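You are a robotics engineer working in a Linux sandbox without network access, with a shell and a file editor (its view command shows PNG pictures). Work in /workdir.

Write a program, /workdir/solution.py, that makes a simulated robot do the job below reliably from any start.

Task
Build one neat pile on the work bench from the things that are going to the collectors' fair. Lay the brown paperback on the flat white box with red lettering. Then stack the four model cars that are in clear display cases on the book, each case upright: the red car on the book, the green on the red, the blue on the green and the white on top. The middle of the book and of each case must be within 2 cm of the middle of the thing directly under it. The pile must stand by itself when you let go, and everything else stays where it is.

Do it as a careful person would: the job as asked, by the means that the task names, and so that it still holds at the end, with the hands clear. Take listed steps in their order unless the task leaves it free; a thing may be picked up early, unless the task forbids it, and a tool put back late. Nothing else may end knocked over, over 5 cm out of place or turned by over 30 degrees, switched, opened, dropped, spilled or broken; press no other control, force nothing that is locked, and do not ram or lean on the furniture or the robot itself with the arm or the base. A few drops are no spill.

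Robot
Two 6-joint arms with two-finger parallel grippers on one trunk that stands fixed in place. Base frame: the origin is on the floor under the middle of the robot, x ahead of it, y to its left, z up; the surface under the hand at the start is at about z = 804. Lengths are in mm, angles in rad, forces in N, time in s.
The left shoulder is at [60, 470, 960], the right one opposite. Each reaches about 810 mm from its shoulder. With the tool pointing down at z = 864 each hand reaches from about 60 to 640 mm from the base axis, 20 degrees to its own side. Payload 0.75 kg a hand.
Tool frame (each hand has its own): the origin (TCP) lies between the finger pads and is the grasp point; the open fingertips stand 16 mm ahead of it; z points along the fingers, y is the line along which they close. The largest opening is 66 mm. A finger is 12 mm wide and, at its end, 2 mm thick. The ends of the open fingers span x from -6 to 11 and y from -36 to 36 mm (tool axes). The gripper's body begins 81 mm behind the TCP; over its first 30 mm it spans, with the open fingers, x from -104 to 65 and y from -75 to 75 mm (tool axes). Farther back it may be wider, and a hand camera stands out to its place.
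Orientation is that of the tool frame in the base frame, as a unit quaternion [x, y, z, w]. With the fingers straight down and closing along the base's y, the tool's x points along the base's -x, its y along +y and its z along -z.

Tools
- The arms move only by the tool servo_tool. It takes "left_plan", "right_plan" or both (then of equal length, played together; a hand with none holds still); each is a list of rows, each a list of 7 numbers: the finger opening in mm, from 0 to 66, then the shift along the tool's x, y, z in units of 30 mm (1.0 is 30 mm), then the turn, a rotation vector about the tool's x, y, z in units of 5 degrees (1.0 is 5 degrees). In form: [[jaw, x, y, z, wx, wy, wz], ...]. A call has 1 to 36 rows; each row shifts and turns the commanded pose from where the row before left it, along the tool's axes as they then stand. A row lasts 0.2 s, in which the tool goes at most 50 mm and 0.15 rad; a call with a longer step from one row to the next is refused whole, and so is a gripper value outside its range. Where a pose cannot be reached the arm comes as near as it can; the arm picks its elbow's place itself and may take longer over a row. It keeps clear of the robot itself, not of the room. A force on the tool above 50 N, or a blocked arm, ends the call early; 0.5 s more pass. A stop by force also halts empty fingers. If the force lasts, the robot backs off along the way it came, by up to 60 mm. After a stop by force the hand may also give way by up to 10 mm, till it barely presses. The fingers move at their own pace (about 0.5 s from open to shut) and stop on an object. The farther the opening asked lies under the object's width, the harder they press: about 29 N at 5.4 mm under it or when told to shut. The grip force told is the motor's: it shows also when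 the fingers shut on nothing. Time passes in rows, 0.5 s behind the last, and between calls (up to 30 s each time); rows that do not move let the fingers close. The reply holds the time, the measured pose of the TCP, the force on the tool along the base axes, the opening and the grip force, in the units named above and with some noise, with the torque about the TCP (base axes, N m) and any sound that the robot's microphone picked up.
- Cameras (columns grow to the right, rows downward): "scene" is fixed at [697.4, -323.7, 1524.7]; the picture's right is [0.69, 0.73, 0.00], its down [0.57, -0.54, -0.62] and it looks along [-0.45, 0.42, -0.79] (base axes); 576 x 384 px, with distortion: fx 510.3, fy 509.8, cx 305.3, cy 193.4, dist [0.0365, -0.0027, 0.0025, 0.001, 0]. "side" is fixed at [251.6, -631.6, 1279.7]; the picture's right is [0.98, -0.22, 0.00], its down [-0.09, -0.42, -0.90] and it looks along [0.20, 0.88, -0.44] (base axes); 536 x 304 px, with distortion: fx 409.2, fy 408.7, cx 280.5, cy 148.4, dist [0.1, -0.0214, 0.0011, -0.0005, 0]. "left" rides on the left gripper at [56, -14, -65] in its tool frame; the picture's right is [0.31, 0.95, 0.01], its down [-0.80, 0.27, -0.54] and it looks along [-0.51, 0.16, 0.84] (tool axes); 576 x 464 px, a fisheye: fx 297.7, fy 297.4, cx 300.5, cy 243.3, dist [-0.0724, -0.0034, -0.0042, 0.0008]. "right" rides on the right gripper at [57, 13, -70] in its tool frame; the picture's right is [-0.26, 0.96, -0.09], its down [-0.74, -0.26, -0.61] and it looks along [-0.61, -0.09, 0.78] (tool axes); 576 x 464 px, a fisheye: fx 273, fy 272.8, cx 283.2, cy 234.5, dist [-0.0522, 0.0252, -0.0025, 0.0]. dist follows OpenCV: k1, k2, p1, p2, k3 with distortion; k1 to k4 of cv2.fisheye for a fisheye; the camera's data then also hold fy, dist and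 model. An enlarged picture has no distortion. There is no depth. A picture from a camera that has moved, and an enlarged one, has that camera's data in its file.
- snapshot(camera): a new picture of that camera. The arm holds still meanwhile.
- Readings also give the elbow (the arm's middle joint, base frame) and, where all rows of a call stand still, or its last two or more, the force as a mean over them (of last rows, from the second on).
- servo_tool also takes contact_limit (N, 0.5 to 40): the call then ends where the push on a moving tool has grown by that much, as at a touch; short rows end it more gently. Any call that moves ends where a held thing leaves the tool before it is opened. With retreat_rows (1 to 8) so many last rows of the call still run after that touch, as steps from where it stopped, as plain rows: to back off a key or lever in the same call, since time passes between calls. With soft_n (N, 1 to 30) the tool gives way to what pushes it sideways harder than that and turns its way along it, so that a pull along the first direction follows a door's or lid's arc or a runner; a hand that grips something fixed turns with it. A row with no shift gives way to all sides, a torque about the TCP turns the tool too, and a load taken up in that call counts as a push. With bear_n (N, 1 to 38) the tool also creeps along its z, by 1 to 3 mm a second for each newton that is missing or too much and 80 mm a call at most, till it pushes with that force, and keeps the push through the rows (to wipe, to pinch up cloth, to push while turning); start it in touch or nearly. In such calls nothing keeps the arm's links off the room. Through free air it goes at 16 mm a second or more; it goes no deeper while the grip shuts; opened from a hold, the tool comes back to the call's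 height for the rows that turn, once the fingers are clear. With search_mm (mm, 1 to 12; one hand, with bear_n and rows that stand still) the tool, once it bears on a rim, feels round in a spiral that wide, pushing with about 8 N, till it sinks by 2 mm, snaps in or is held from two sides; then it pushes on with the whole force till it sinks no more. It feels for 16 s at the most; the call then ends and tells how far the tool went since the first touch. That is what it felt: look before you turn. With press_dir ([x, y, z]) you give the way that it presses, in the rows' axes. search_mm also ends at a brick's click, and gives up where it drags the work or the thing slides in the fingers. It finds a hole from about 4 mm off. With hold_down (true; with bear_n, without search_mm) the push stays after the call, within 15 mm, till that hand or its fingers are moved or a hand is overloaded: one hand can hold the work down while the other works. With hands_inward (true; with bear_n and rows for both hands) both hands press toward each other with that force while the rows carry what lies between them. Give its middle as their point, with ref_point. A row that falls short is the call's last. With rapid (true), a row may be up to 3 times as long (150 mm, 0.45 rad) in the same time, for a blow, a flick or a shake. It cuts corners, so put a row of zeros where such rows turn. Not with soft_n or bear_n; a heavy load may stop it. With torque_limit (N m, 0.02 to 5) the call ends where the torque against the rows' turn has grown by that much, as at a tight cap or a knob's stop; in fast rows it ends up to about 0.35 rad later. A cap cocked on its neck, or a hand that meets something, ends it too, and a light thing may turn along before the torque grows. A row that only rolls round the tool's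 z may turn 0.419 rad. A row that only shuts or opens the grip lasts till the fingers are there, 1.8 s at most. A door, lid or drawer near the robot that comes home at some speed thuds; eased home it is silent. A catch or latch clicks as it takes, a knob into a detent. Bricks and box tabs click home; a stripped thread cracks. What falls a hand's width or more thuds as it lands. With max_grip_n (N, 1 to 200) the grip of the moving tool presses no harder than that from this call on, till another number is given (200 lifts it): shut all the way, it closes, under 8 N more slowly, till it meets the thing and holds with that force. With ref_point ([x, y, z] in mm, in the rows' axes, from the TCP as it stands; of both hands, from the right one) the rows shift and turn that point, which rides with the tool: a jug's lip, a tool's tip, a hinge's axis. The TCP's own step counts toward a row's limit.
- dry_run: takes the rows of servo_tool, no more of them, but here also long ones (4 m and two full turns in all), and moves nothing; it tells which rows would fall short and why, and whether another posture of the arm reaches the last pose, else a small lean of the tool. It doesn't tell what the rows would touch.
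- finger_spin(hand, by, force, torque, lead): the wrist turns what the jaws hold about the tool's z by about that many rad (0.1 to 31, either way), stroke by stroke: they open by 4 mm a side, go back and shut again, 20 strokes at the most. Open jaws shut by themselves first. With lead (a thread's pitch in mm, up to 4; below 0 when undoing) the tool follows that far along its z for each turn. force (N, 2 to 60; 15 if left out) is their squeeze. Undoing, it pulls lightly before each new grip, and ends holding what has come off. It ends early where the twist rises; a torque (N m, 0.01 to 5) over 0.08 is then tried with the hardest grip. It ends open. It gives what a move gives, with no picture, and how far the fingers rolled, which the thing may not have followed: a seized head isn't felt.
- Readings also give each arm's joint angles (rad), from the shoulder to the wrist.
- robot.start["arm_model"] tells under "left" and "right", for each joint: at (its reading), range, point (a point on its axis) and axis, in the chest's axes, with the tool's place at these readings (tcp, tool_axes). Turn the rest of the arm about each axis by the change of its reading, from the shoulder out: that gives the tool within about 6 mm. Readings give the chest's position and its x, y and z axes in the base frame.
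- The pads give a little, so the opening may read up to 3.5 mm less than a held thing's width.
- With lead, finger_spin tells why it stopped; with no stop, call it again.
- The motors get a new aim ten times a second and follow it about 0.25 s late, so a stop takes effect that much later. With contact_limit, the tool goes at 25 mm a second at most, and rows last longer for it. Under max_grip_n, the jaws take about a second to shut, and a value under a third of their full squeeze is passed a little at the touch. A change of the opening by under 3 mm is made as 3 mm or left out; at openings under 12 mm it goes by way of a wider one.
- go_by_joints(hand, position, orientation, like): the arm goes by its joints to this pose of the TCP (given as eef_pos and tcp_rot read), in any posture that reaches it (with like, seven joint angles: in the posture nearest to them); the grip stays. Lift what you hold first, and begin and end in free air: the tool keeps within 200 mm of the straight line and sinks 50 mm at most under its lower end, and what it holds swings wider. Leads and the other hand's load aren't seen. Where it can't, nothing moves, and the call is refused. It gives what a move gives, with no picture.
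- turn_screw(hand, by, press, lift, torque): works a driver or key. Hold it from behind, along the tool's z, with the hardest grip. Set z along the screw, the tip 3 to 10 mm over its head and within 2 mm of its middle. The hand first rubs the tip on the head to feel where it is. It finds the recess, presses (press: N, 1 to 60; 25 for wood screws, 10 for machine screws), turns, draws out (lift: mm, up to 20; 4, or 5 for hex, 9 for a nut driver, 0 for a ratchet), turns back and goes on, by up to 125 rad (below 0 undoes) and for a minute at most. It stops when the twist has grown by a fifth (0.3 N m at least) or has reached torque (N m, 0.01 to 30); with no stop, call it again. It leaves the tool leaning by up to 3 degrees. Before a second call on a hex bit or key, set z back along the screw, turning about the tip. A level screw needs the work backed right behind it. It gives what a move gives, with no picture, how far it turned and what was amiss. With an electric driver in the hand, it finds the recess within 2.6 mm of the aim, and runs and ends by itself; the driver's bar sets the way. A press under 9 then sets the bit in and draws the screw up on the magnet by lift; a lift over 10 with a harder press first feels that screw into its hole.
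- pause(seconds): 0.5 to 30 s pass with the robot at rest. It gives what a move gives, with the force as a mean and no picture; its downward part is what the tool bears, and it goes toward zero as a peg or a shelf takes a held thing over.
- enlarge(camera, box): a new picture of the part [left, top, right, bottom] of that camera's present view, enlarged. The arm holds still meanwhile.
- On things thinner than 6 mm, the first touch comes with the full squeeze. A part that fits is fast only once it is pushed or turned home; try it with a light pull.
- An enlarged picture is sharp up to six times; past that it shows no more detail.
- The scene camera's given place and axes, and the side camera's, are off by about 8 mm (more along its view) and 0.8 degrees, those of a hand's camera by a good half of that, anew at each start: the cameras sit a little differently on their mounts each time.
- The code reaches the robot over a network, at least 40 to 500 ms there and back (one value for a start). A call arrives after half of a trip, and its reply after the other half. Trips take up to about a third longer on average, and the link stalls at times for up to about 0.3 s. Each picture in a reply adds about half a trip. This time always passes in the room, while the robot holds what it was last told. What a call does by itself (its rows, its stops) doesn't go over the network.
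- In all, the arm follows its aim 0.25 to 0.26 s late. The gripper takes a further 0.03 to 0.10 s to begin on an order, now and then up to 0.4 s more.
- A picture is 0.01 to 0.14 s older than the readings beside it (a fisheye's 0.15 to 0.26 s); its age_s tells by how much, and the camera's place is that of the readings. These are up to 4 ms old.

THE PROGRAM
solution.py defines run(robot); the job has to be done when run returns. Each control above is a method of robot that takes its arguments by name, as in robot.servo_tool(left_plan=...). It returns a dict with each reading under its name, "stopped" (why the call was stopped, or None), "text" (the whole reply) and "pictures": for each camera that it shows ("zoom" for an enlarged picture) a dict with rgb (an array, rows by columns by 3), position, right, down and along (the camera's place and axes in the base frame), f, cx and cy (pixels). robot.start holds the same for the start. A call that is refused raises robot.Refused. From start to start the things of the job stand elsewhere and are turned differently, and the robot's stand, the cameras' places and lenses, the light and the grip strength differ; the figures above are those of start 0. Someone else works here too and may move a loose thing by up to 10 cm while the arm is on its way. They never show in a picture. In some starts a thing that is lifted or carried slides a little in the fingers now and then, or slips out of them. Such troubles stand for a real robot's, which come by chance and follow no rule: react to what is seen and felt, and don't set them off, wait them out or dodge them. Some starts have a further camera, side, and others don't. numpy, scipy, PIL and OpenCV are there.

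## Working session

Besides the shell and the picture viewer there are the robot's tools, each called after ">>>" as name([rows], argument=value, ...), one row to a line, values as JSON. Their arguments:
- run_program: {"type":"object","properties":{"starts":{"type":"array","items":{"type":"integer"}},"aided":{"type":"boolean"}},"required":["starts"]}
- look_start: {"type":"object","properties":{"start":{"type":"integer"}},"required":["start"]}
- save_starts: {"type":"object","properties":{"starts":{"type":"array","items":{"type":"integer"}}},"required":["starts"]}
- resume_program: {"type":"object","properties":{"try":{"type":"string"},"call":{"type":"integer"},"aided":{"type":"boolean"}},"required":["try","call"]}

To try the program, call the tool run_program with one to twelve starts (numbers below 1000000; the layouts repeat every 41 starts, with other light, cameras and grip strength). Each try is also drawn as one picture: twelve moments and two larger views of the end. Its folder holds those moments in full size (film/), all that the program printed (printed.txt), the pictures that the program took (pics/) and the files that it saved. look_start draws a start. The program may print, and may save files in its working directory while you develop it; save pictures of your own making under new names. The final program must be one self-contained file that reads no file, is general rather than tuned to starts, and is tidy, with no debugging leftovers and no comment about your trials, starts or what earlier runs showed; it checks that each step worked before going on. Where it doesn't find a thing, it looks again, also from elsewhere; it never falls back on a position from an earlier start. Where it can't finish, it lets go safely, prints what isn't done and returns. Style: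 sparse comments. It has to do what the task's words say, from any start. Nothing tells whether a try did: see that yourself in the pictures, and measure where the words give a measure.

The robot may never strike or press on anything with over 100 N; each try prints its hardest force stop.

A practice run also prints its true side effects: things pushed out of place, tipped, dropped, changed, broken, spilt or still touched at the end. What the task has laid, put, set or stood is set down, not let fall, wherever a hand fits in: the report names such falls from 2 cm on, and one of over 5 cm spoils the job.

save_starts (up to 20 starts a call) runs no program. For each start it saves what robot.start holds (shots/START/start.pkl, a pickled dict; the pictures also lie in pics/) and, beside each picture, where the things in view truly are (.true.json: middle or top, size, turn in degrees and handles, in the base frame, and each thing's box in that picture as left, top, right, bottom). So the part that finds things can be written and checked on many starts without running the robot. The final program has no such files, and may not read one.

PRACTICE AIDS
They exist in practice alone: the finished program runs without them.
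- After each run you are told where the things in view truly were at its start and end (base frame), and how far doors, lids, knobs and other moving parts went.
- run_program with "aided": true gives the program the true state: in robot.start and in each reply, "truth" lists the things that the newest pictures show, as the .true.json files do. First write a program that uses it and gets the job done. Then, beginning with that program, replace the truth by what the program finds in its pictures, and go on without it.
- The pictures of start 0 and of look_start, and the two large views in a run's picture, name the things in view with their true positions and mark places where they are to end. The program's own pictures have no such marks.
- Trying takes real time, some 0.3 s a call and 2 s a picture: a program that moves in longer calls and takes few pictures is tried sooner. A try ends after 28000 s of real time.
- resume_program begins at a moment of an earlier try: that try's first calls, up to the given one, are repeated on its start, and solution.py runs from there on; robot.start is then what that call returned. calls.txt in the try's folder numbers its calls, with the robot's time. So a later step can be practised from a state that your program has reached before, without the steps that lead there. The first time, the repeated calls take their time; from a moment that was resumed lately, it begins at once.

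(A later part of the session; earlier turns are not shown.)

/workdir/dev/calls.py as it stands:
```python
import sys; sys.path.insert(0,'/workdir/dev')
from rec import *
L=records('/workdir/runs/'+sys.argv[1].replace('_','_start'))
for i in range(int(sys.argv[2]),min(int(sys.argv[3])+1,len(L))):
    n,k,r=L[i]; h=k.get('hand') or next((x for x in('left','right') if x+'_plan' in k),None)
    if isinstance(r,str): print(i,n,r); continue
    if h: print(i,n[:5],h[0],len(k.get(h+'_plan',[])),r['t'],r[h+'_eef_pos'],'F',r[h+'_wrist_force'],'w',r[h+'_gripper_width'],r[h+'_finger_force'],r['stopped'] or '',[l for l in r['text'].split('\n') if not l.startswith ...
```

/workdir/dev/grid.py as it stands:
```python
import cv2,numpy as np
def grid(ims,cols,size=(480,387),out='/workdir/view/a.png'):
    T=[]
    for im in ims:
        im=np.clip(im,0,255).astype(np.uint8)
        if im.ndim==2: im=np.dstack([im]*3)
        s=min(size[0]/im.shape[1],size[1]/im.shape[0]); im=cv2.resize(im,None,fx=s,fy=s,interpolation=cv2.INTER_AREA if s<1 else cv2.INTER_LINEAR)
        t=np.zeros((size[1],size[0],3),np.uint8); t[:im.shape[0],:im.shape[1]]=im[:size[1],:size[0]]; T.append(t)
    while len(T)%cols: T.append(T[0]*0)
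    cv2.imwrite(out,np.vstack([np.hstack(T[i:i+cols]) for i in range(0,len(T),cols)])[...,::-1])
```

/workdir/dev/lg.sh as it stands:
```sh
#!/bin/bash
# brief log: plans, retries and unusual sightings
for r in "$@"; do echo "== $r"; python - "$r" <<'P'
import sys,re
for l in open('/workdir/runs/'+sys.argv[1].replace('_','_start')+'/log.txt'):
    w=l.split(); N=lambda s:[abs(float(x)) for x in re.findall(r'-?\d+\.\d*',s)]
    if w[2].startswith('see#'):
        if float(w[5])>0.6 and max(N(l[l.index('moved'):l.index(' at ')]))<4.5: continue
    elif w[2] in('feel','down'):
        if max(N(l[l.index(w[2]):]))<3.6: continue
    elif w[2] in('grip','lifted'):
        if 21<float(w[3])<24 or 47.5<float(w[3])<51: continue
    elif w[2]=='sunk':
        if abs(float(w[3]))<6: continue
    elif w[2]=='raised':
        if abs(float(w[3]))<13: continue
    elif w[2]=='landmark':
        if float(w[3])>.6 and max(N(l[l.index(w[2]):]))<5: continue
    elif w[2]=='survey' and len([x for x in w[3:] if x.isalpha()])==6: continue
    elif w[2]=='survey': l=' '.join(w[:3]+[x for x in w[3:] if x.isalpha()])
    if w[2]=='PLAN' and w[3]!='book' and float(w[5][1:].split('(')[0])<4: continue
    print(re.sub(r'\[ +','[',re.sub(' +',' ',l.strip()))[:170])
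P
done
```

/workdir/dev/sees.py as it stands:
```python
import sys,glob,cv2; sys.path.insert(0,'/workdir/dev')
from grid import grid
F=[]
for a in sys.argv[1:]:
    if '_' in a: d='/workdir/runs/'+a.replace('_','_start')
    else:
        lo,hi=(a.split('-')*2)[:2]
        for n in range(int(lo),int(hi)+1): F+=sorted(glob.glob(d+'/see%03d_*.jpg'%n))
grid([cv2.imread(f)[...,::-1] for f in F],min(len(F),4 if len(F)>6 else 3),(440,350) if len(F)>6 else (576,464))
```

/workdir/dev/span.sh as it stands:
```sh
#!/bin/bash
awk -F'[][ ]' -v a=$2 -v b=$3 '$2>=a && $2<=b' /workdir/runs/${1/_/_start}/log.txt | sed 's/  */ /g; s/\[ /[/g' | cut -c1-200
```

>>> run_program(starts=[48,79,42,43,49,81])

```text
start 48: the program ran to its end; ended at 1090 s after 596 calls; force stops 0; side effects: safe papers was pushed out of place; picture: runs/030_start48/film.png
truly, at the start (base frame, mm): paperback middle [464.0, 217.0, 863.0], turned 91.0 degrees; document box middle [356.0, 183.0, 818.0], turned 74.0 degrees; cased model car middle [542.0, 181.0, 826.0], turned 8.0 degrees; cased model car middle [592.0, 59.0, 826.0], turned 17.0 degrees; cased model car middle [325.0, -199.0, 826.0], turned -85.0 degrees; cased model car middle [408.0, -199.0, 826.0], turned -79.0 degrees; parts box middle [461.0, 306.0, 828.0], turned -88.0 degrees; paint jar cap middle [614.0, -49.0, 843.0], turned -147.0 degrees; paint jar middle [614.0, -49.0, 820.0], turned -147.0 degrees; flat rechargeable battery middle [585.0, -249.0, 810.0], turned -50.0 degrees; paint jar cap middle [637.0, -180.0, 843.0], turned -123.0 degrees; paint jar middle [637.0, -180.0, 820.0], turned -123.0 degrees; paint jar cap middle [686.0, -128.0, 843.0], turned -82.0 degrees; paint jar middle [686.0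, -128.0, 820.0], turned -82.0 degrees; dull fastback body shell middle [614.0, 274.0, 811.0], turned -43.0 degrees; front wheels middle [591.0, 367.0, 820.0], turned to -0.0 degrees (shut 0.0, open 360.0)
truly, at the end (base frame, mm): paperback middle [296.0, 89.0, 843.0], turned -3.0 degrees; document box middle [300.0, 92.0, 818.0], turned 70.0 degrees; cased model car middle [297.0, 88.0, 878.0], turned 70.0 degrees; cased model car middle [295.0, 89.0, 925.0], turned -111.0 degrees; cased model car middle [295.0, 91.0, 972.0], turned -110.0 degrees; cased model car middle [293.0, 89.0, 1019.0], turned -111.0 degrees; parts box middle [463.0, 307.0, 828.0], turned -87.0 degrees; front wheels middle [553.0, 522.0, 818.0], turned to -0.0 degrees (shut 0.0, open 360.0); rebuilt coupe middle [567.0, 541.0, 813.0], turned -127.0 degrees; rear wheels middle [580.0, 559.0, 818.0], turned to -0.0 degrees (shut 0.0, open 360.0); rear wheels middle [596.0, 414.0, 820.0], turned to -0.0 degrees (shut 0.0, open 360.0); front wheels middle [591.0, 367.0, 820.0], turned to -0.0 degrees (shut 0.0, open 360.0); rebuilt sedan middle [593.0, 391.0, 814.0], turned -96.0 degrees
truly, parts that move: front wheels turns from 0 (shut) to 360 (open) degrees: -0 at the start, -0 to -0 on the way, -0 at the end; rear wheels turns from 0 (shut) to 360 (open) degrees: -0 at the start, -0 to -0 on the way, -0 at the end; rear wheels turns from 0 (shut) to 360 (open) degrees: -0 at the start, -0 to -0 on the way, -0 at the end; front wheels turns from 0 (shut) to 360 (open) degrees: -0 at the start, -0 to -0 on the way, -0 at the end; front wheels turns from 0 (shut) to 360 (open) degrees: -0 at the start, -0 to -0 on the way, -0 at the end; rear wheels turns from 0 (shut) to 360 (open)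 degrees: -0 at the start, -0 to -0 on the way, -0 at the end; buffer switch turns from -12 (shut) to 12 (open) degrees: -12 at the start, -12 to -12 on the way, -12 at the end; sealer switch turns from -12 (shut) to 12 (open) degrees: -12 at the start, -12 to -12 on the way, -12 at the end
the book is not where it should be
the right hand is held up
the green is not where it should be

start 79: the program ran to its end; ended at 453 s after 328 calls; force stops 0; side effects: none; picture: runs/030_start79/film.png
truly, at the start (base frame, mm): paperback middle [426.0, 215.0, 865.0], turned 92.0 degrees; document box middle [281.0, 162.0, 822.0], turned -148.0 degrees; cased model car middle [502.0, 126.0, 831.0], turned 10.0 degrees; cased model car middle [482.0, -83.0, 831.0], turned 18.0 degrees; cased model car middle [294.0, -55.0, 831.0], turned -80.0 degrees; cased model car middle [417.0, -228.0, 831.0], turned -108.0 degrees; parts box middle [406.0, 301.0, 831.0], turned -88.0 degrees; dull fastback body shell middle [524.0, 293.0, 816.0], turned -121.0 degrees; front wheels middle [471.0, 408.0, 824.0], turned to -0.0 degrees (shut 0.0, open 360.0); rebuilt sedan middle [477.0, 430.0, 818.0], turned -107.0 degrees; dull van body shell middle [608.0, 222.0, 821.0], turned -91.0 degrees; paint jar cap middle [591.0, -107.0, 847.0], turned -80.0 degrees; rear wheels middle [484.0, 452.0, 824.0], turned to -0.0 degrees (shut 0.0, open 360.0); paint jar middle [591.0, -107.0, 824.0], turned -80.0 degrees; polishing compound bar middle [638.0, 44.0, 819.0], turned 33.0 degrees; flat rechargeable battery middle [568.0, -282.0, 814.0], turned 5.0 degrees
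truly, at the end (base frame, mm): paperback middle [282.0, 156.0, 848.0], turned 126.0 degrees; document box middle [281.0, 162.0, 822.0], turned -149.0 degrees; cased model car middle [284.0, 156.0, 882.0], turned -60.0 degrees; cased model car middle [286.0, 155.0, 929.0], turned 121.0 degrees; cased model car middle [284.0, 155.0, 976.0], turned -59.0 degrees; cased model car middle [285.0, 155.0, 1023.0], turned -60.0 degrees; parts box middle [406.0, 301.0, 831.0], turned -88.0 degrees; front wheels middle [471.0, 408.0, 824.0], turned to -0.0 degrees (shut 0.0, open 360.0); rear wheels middle [484.0, 452.0, 824.0], turned to -0.0 degrees (shut 0.0, open 360.0); rebuilt sedan middle [477.0, 430.0, 818.0], turned -107.0 degrees; resin window mould middle [521.0, -423.0, 814.0], turned -118.0 degrees; resin window mould middle [529.0, -508.0, 814.0], turned -36.0 degrees; dull fastback body shell middle [524.0, 293.0, 816.0], turned -121.0 degrees; scrap sedan middle [512.0, 706.0, 818.0], turned -98.0 degrees
truly, parts that move: front wheels turns from 0 (shut) to 360 (open) degrees: -0 at the start, -0 to -0 on the way, -0 at the end; rear wheels turns from 0 (shut) to 360 (open) degrees: -0 at the start, -0 to -0 on the way, -0 at the end; front wheels turns from 0 (shut) to 360 (open) degrees: -0 at the start, -0 to -0 on the way, -0 at the end; front wheels turns from 0 (shut) to 360 (open) degrees: -0 at the start, -0 to -0 on the way, -0 at the end; press lever turns from 0 (shut) to 85 (open) degrees: -0 at the start, -0 to -0 on the way, -0 at the end; buffer switch turns from -12 (shut) to 12 (open) degrees: -12 at the start, -12 to -12 on the way, -12 at the end; sealer switch turns from -12 (shut) to 12 (open) degrees: -12 at the start, -12 to -12 on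 the way, -12 at the end; battery contact spring slides from 0 (shut) to 2 (open) mm: -0 at the start, -0 to -0 on the way, -0 at the end

start 42: the program ran to its end; ended at 636 s after 507 calls; force stops 0; side effects: book row paperback3 on the floor; picture: runs/030_start42/film.png
truly, at the start (base frame, mm): paperback middle [481.0, 131.0, 844.0], turned 85.0 degrees; document box middle [332.0, 105.0, 814.0], turned 22.0 degrees; cased model car middle [494.0, -9.0, 822.0], turned 10.0 degrees; cased model car middle [564.0, -76.0, 822.0], turned -3.0 degrees; cased model car middle [380.0, -314.0, 822.0], turned -110.0 degrees; cased model car middle [425.0, -171.0, 822.0], turned -102.0 degrees; paint jar cap middle [595.0, -194.0, 839.0], turned -121.0 degrees; paint jar middle [595.0, -194.0, 816.0], turned -121.0 degrees; flat rechargeable battery middle [548.0, -315.0, 806.0], turned -30.0 degrees; paint jar cap middle [655.0, -183.0, 839.0], turned -143.0 degrees; paint jar middle [655.0, -183.0, 816.0], turned -143.0 degrees; flat rechargeable battery middle [601.0, -379.0, 806.0], turned -4.0 degrees; parts box middle [488.0, 222.0, 824.0], turned -95.0 degrees; paint jar cap middle [705.0, -240.0, 839.0], turned -85.0 degrees; charged rechargeable battery middle [551.0, -454.0, 806.0], turned -24.0 degrees; paint jar middle [705.0, -240.0, 816.0], turned -85.0 degrees
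truly, at the end (base frame, mm): paperback middle [-103.0, 430.0, 10.0], turned -104.0 degrees; document box middle [342.0, 119.0, 814.0], turned 31.0 degrees; cased model car middle [481.0, -9.0, 822.0], turned 10.0 degrees; cased model car middle [564.0, -76.0, 822.0], turned -3.0 degrees; cased model car middle [380.0, -314.0, 822.0], turned -110.0 degrees; cased model car middle [425.0, -171.0, 822.0], turned -102.0 degrees; charged rechargeable battery middle [551.0, -454.0, 806.0], turned -24.0 degrees; resin window mould middle [544.0, -585.0, 806.0], turned -85.0 degrees; parts box middle [488.0, 222.0, 824.0], turned -95.0 degrees
truly, parts that move: front wheels turns from 0 (shut) to 360 (open) degrees: -0 at the start, -0 to -0 on the way, -0 at the end; rear wheels turns from 0 (shut) to 360 (open) degrees: -0 at the start, -0 to -0 on the way, -0 at the end; press lever turns from 0 (shut) to 85 (open) degrees: -0 at the start, -0 to -0 on the way, -0 at the end; front wheels turns from 0 (shut) to 360 (open) degrees: -0 at the start, -0 to -0 on the way, -0 at the end; rear wheels turns from 0 (shut) to 360 (open) degrees: -0 at the start, -0 to -0 on the way, -0 at the end; front wheels turns from 0 (shut) to 360 (open) degrees: -0 at the start, -0 to -0 on the way, -0 at the end; rear wheels turns from 0 (shut) to 360 (open) degrees: -0 at the start, -0 to -0 on the way, -0 at the end; battery contact spring slides from 0 (shut) to 2 (open) mm: -0 at the start, -0 to -0 on the way, -0 at the end
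the book is not where it should be
there is no place for the red
not found: book
not found: book
not found: book
not found: book
Not done (not found: book). Not on the pile: book, red, green, blue, white

start 43: the program ran to its end; ended at 698 s after 426 calls; force stops 0; side effects: none; picture: runs/030_start43/film.png
truly, at the start (base frame, mm): paperback middle [397.0, 215.0, 851.0], turned 71.0 degrees; document box middle [280.0, 167.0, 808.0], turned -120.0 degrees; cased model car middle [457.0, 114.0, 816.0], turned 16.0 degrees; cased model car middle [479.0, -11.0, 816.0], turned -6.0 degrees; cased model car middle [291.0, -47.0, 816.0], turned -94.0 degrees; cased model car middle [381.0, -23.0, 816.0], turned -87.0 degrees; parts box middle [401.0, 325.0, 816.0], turned -89.0 degrees; paint jar cap middle [567.0, -84.0, 833.0], turned -88.0 degrees; flat rechargeable battery middle [515.0, -206.0, 800.0], turned -49.0 degrees; paint jar middle [567.0, -84.0, 810.0], turned -88.0 degrees; dull fastback body shell middle [521.0, 302.0, 801.0], turned -81.0 degrees; paint jar cap middle [632.0, -180.0, 833.0], turned -122.0 degrees; paint jar cap middle [648.0, -68.0, 833.0], turned -97.0 degrees; flat rechargeable battery middle [562.0, -285.0, 800.0], turned 20.0 degrees; resin window mould middle [506.0, -346.0, 800.0], turned -71.0 degrees
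truly, at the end (base frame, mm): paperback middle [281.0, 167.0, 834.0], turned 138.0 degrees; document box middle [280.0, 167.0, 808.0], turned -120.0 degrees; cased model car middle [281.0, 166.0, 868.0], turned -31.0 degrees; cased model car middle [281.0, 166.0, 915.0], turned -31.0 degrees; cased model car middle [282.0, 166.0, 962.0], turned -32.0 degrees; cased model car middle [283.0, 165.0, 1009.0], turned -31.0 degrees; parts box middle [401.0, 325.0, 816.0], turned -89.0 degrees; rear wheels middle [466.0, 498.0, 810.0], turned to -0.0 degrees (shut 0.0, open 360.0); rebuilt sedan middle [475.0, 476.0, 804.0], turned -65.0 degrees; front wheels middle [485.0, 455.0, 810.0], turned to -0.0 degrees (shut 0.0, open 360.0); resin window mould middle [506.0, -346.0, 800.0], turned -71.0 degrees; resin window mould middle [551.0, -502.0, 800.0], turned -54.0 degrees; dull fastback body shell middle [521.0, 302.0, 801.0], turned -81.0 degrees; unsealed blister card middle [555.0, -645.0, 810.0], turned -179.0 degrees; rear wheels middle [557.0, 615.0, 808.0], turned to -0.0 degrees (shut 0.0, open 360.0)
truly, parts that move: rear wheels turns from 0 (shut) to 360 (open) degrees: -0 at the start, -0 to -0 on the way, -0 at the end; front wheels turns from 0 (shut) to 360 (open) degrees: -0 at the start, -0 to -0 on the way, -0 at the end; buffing wheel turns from 0 (shut) to 360 (open) degrees: 0 at the start, 0 to 0 on the way, 0 at the end; buffer switch turns from -12 (shut) to 12 (open) degrees: -12 at the start, -12 to -12 on the way, -12 at the end; rear wheels turns from 0 (shut) to 360 (open) degrees: -0 at the start, -0 to -0 on the way, -0 at the end; rear wheels turns from 0 (shut) to 360 (open) degrees: -0 at the start, -0 to -0 on the way, -0 at the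 end; sealer switch turns from -12 (shut) to 12 (open) degrees: -12 at the start, -12 to -12 on the way, -12 at the end; battery contact spring slides from 0 (shut) to 2 (open) mm: -0 at the start, -0 to -0 on the way, -0 at the end

start 49: the program ran to its end; ended at 521 s after 405 calls; force stops 0; side effects: none; picture: runs/030_start49/film.png
truly, at the start (base frame, mm): paperback middle [455.0, 112.0, 843.0], turned 88.0 degrees; document box middle [312.0, 100.0, 818.0], turned -37.0 degrees; cased model car middle [463.0, -1.0, 826.0], turned -2.0 degrees; cased model car middle [587.0, 6.0, 826.0], turned -11.0 degrees; cased model car middle [331.0, -131.0, 826.0], turned -84.0 degrees; cased model car middle [524.0, -257.0, 826.0], turned -77.0 degrees; parts box middle [459.0, 234.0, 830.0], turned -92.0 degrees; paint jar cap middle [592.0, -203.0, 843.0], turned -82.0 degrees; dull fastback body shell middle [563.0, 229.0, 811.0], turned -78.0 degrees; paint jar middle [592.0, -203.0, 820.0], turned -82.0 degrees; paint jar cap middle [641.0, -97.0, 843.0], turned -41.0 degrees; paint jar middle [641.0, -97.0, 820.0], turned -41.0 degrees; dull van body shell middle [653.0, 107.0, 816.0], turned -144.0 degrees; flat rechargeable battery middle [615.0, -289.0, 810.0], turned 3.0 degrees; front wheels middle [631.0, 328.0, 820.0], turned to -0.0 degrees (shut 0.0, open 360.0); paint jar cap middle [697.0, -233.0, 843.0], turned -24.0 degrees
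truly, at the end (base frame, mm): paperback middle [311.0, 91.0, 843.0], turned -104.0 degrees; document box middle [314.0, 97.0, 818.0], turned -39.0 degrees; cased model car middle [311.0, 88.0, 878.0], turned -134.0 degrees; cased model car middle [314.0, 94.0, 925.0], turned -133.0 degrees; cased model car middle [314.0, 95.0, 972.0], turned -134.0 degrees; cased model car middle [316.0, 98.0, 1019.0], turned 46.0 degrees; resin window mould middle [525.0, -476.0, 810.0], turned -77.0 degrees; parts box middle [460.0, 234.0, 830.0], turned -92.0 degrees; rear wheels middle [560.0, 528.0, 818.0], turned to -0.0 degrees (shut 0.0, open 360.0); resin window mould middle [553.0, -570.0, 810.0], turned -82.0 degrees; rebuilt coupe middle [580.0, 517.0, 813.0], turned -28.0 degrees
truly, parts that move: front wheels turns from 0 (shut) to 360 (open) degrees: -0 at the start, -0 to -0 on the way, -0 at the end; rear wheels turns from 0 (shut) to 360 (open) degrees: -0 at the start, -0 to -0 on the way, -0 at the end; rear wheels turns from 0 (shut) to 360 (open) degrees: -0 at the start, -0 to -0 on the way, -0 at the end; rear wheels turns from 0 (shut) to 360 (open) degrees: -0 at the start, -0 to -0 on the way, -0 at the end; front wheels turns from 0 (shut) to 360 (open) degrees: -0 at the start, -0 to -0 on the way, -0 at the end; front wheels turns from 0 (shut) to 360 (open) degrees: -0 at the start, -0 to -0 on the way, -0 at the end; battery contact spring slides from 0 (shut) to 2 (open) mm: -0 at the start, -0 to -0 on the way, -0 at the end; press lever turns from 0 (shut) to 85 (open) degrees: -0 at the start, -0 to -0 on the way, -0 at the end
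the red is not where it should be

start 81: the program ran to its end; ended at 443 s after 281 calls; force stops 0; side effects: none; picture: runs/030_start81/film.png
truly, at the start (base frame, mm): paperback middle [331.0, 266.0, 846.0], turned 1.0 degrees; document box middle [298.0, 91.0, 823.0], turned 121.0 degrees; cased model car middle [434.0, 190.0, 832.0], turned 6.0 degrees; cased model car middle [489.0, 16.0, 832.0], turned 14.0 degrees; cased model car middle [325.0, -158.0, 832.0], turned -90.0 degrees; cased model car middle [498.0, -207.0, 832.0], turned -99.0 degrees; parts box middle [414.0, 284.0, 835.0], turned -89.0 degrees; dull fastback body shell middle [559.0, 188.0, 817.0], turned -120.0 degrees; dull van body shell middle [615.0, 76.0, 822.0], turned -93.0 degrees; paint jar cap middle [605.0, -55.0, 849.0], turned -98.0 degrees; paint jar middle [605.0, -55.0, 825.0], turned -98.0 degrees; paint jar cap middle [616.0, -147.0, 849.0], turned -57.0 degrees; flat rechargeable battery middle [575.0, -203.0, 816.0], turned 18.0 degrees; front wheels middle [610.0, 395.0, 826.0], turned to -0.0 degrees (shut 0.0, open 360.0); rebuilt sedan middle [600.0, 416.0, 819.0], turned -63.0 degrees; paint jar middle [616.0, -147.0, 825.0], turned -57.0 degrees
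truly, at the end (base frame, mm): paperback middle [294.0, 95.0, 849.0], turned -39.0 degrees; document box middle [298.0, 91.0, 823.0], turned 121.0 degrees; cased model car middle [297.0, 97.0, 884.0], turned -59.0 degrees; cased model car middle [297.0, 93.0, 931.0], turned -59.0 degrees; cased model car middle [295.0, 93.0, 978.0], turned -59.0 degrees; cased model car middle [294.0, 91.0, 1025.0], turned -59.0 degrees; parts box middle [414.0, 284.0, 835.0], turned -89.0 degrees; resin window mould middle [548.0, -443.0, 815.0], turned -89.0 degrees; resin window mould middle [550.0, -513.0, 815.0], turned -79.0 degrees; rebuilt coupe middle [552.0, 513.0, 818.0], turned -79.0 degrees
truly, parts that move: front wheels turns from 0 (shut) to 360 (open) degrees: -0 at the start, -0 to -0 on the way, -0 at the end; press lever turns from 0 (shut) to 85 (open) degrees: -0 at the start, -0 to -0 on the way, -0 at the end; front wheels turns from 0 (shut) to 360 (open) degrees: -0 at the start, -0 to -0 on the way, -0 at the end; rear wheels turns from 0 (shut) to 360 (open) degrees: -0 at the start, -0 to -0 on the way, -0 at the end; front wheels turns from 0 (shut) to 360 (open) degrees: -0 at the start, -0 to -0 on the way, -0 at the end; rear wheels turns from 0 (shut) to 360 (open) degrees: -0 at the start, -0 to -0 on the way, -0 at the end; rear wheels turns from 0 (shut) to 360 (open) degrees: -0 at the start, -0 to -0 on the way, -0 at the end; buffer switch turns from -12 (shut) to 12 (open) degrees: -12 at the start, -12 to -12 on the way, -12 at the end
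```

```bash
cd /workdir && dev/span.sh 030_48 108 125; python dev/calls.py 030_48 110 121 | cut -c1-200; dev/lg.sh 030_42 030_79 030_43 030_49 030_81 | uniq | grep -v "see#.* \(red\|green\|blue\|white\) share 0.5\|not found\|survey"; python dev/sees.py 030_48 14
```

```text
[108 223s] raised 4.19
[108 223s] lifted 21.8
[111 225s] see#11 book share 0.92 [161, 192] moved [2.8 0.9 2.6] [1.3 -1.7 -0.7] at [464.9 232.5 943.4]
[111 225s] see#12 book share 0.91 [159, 193] moved [0.1 0.2 -0. ] [0. -0. -0.1] at [465. 232.7 943.4]
[113 230s] see#13 box share 0.89 [130] moved [0.3 -0.2 -0. ] [0. 0. -0.2] at [354.1 188.4 816.9]
[115 233s] landmark 0.96 [1.4 1. -1.3]
[115 233s] see#14 book share 0.91 [151, 187] moved [-2.3 0.1 0. ] [0.1 -0. -0. ] at [349.8 185.3 906.3]
[115 233s] see#15 box share 0.93 [107, 129] moved [-0. -0. 0.] [0. 0. 0.] at [354.1 188.4 816.9]
[118 240s] down [-0.4 1.5 -0.6]
[119 243s] sunk 3.58
[119 243s] sunk 3.58
112 servo l 13 230.3 [291.0, 116.0, 920.0] F [0.2, 2.2, 3.3] w 21.8 24.6  
116 servo l 8 236.4 [295.0, 112.2, 880.4] F [-3.3, 17.2, 5.1] w 21.8 23.9  
117 servo l 1 237.6 [292.5, 111.9, 879.5] F [4.1, -9.0, -9.4] w 21.8 24.7  
118 servo l 7 240.0 [293.0, 114.6, 868.9] F [-1.8, 7.7, 5.9] w 21.8 24.2  
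119 servo l 10 243.2 [299.9, 116.9, 853.3] F [2.4, -10.7, -6.7] w 66.0 0.0  
120 servo l 2 244.7 [300.5, 114.8, 852.0] F [-3.0, 17.1, 5.1] w 66.0 0.0  
121 servo l 1 245.9 [299.8, 114.8, 850.3] F [-3.6, 16.3, 5.5] w 66.0 0.0  
== 030_42
[45 54s] PLAN book left c15.5(1.7 5.1) tip[21. 37. 0.] head -30>-98 pitch 17>25 jaw66 [488.7 139.1 830.5] > [333.9 127.4 827.6] 22
[150 199s] PLAN book right c8.7(2.1 6.4) tip[-69. -40. 0.] head 52>52 pitch 25>25 jaw66 [336.2 126.3 827.4] > [339.6 112.6 827. ] 22
[168 224s] see#14 book share 0.84 [159] moved [4.6 1.7 0.2] [-0.1 0.1 3.4] at [342.5 129.8 827.2]
[174 230s] see#15 book share 0.82 [40, 205] moved [2.4 3. 0.9] [2.6 0.3 5.9] at [351.7 130.4 852.1]
[181 242s] sunk 6.53
[190 253s] see#17 book share 0.54 [173, 167, 223] moved [9.1 7.9 -2.7] [-0.8 -1.3 0.9] at [348.7 120.6 824.3]
[190 253s] PLAN book right c11.7(4.7 6.0) tip[-74. -43. 0.] head 53>54 pitch 18>19 jaw66 [348.7 120.6 824.3] > [339.6 112.6 827. ] 24
[197 267s] see#18 book share 0.58 [223, 179] moved [1.1 1.1 3.3] [0.6 1.2 -0.3] at [349.7 121.7 827.7]
[231 309s] see#23 book share 0.60 [172, 223, 179] moved [0.3 2.7 -0. ] [0.1 0.2 0.4] at [339.9 115.4 827. ]
[247 332s] feel [-0.1 0.1 -6.1]
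[255 342s] raised 13.92
[258 343s] see#27 red share 0.41 [55, 38] moved [-8.1 -3.2 -11.6] [-1.3 1.9 -0.4] at [493.7 -10.8 851. ]
[262 350s] see#28 red share 0.83 [74, 65] moved [11.9 6.1 -24.5] [1.7 -1.7 -1.3] at [354.8 115.5 863.3]
[262 350s] see#30 book share 0.17 [94, 150] moved [-0.4 0.3 0. ] [0. 0. -1.3] at [339.4 115.6 827. ]
[262 350s] RETRY the book is not where it should be
[274 368s] RETRY there is no place for the red
== 030_79
[44 54s] PLAN book left c20.3(2.8 12.2) tip[60. -35. 0.] head -118>-88 pitch 18>25 jaw66 [426.9 216.6 863.2] > [280.1 163.2 845. ] 122
[86 136s] see#9 book share 0.60 [141, 226, 169] moved [3.3 3.5 0.2] [-0.4 -0.2 0.2] at [282.8 167.2 845.2]
[86 136s] see#10 box share 0.60 [0, 0, 56] moved [-1.1 -0.7 0. ] [0. 0. -0.3] at [278.4 163.1 819. ]
[144 202s] PLAN book left c11.1(1.6 8.3) tip[-76. 44. 0.] head -88>-88 pitch 25>25 jaw66 [293.1 149.2 844.8] > [279.3 163.7 845.3] -58
[170 235s] see#15 book share 0.89 [103, 176] moved [7. -1.4 -1.9] [0.8 -0.9 1.2] at [302.8 139. 872.5]
[183 254s] see#17 book share 0.62 [179, 222, 194] moved [2.5 -4.9 1.4] [0.4 0.9 -0.9] at [281.7 158.8 846.6]
[285 391s] PLAN white right c17.5(0.0 1.5) tip[-25. 0. 1.] head 73>120 pitch 32>32 jaw66 [418.6 -231.6 828.8] > [281.5 157.2 1021.3] 120
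[311 424s] see#47 white share 0.87 [55, 69] moved [0.2 4.5 -1.4] [-0.2 0.2 -0.2] at [415.4 -228.9 895.4]
== 030_43
[148 270s] PLAN book right c17.8(0.4 7.7) tip[-52. 30. 0.] head 61>121 pitch 12>25 jaw66 [394.5 216.9 849.1] > [277.7 167.3 831.8] 151
[358 590s] PLAN blue left c10.2(0.0 0.0) tip[25. 0. -10.] head -90>-30 pitch 41>41 jaw66 [270.2 -251.5 814.7] > [277.4 166.4 960.8] 150
== 030_49
[46 53s] PLAN book left c22.9(4.4 9.7) tip[53. 36. 0.] head -44>-83 pitch 20>25 jaw66 [456.9 104.9 834.1] > [314.6 95.8 835.4] 52
[79 120s] sunk 22.8
[90 135s] see#9 book share 0.73 [223, 193, 196] moved [-5.9 -2.3 -1.4] [0.3 0. -5.2] at [286.4 108.3 834. ]
[151 201s] PLAN book left c8.9(1.6 7.0) tip[69. 40. 0.] head -103>-103 pitch 25>25 jaw66 [287. 107.8 835.3] > [315.2 91.4 835.5] 47
[175 231s] see#15 book share 0.87 [150, 182] moved [-1.6 2.5 7.1] [-5.3 -0.2 -1.1] at [278.5 105.5 868.3]
[189 252s] see#17 book share 0.87 [191, 223, 196] moved [-2.4 -6.2 -1.8] [-0.6 -0.1 -1.6] at [312.8 85.2 833.7]
[189 252s] see#18 box share 0.60 [62, 60, 63] moved [0.6 1.6 -0.6] [0. 0. -0.9] at [315.8 93. 808.9]
[200 267s] see#20 red share 0.00 [72] moved [0. 0. 0.] [0. 0. 0.] at [463.6 -10.9 817.5]
[201 267s] see#21 red share 0.00 [72, 50] moved [0. 0. 0.] [0. 0. 0.] at [463.6 -10.9 817.5]
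[201 267s] RETRY the red is not where it should be
[288 368s] see#26 red share 0.60 [41, 58] moved [1.6 0.6 -1.6] [0.7 0.4 0.5] at [322.8 89. 913.6]
[296 379s] PLAN green left c4.8(0.0 0.0) tip[-3. 0. -10.] head -11>-135 pitch 41>41 jaw66 [586.3 -0.4 817.4] > [310.4 85.2 914.6] 45
[326 418s] down [0.3 -2. 7.3]
== 030_81
[44 64s] PLAN book left c15.7(1.5 5.8) tip[-62. 17. 0.] head -96>-74 pitch 18>25 jaw66 [336.3 269. 847.1] > [299.7 96.3 850. ] -59
[67 117s] see#5 book share 0.96 [34, 158] moved [-0.5 1.2 0.4] [0.3 4.6 -0.4] at [321.3 267.8 929.7]
[144 228s] PLAN red left c7.4(1.8 0.0) tip[27. 0. -11.] head -173>121 pitch 75>75 jaw66 [438. 191.9 832.1] > [298.8 97.6 884.7] -59
```

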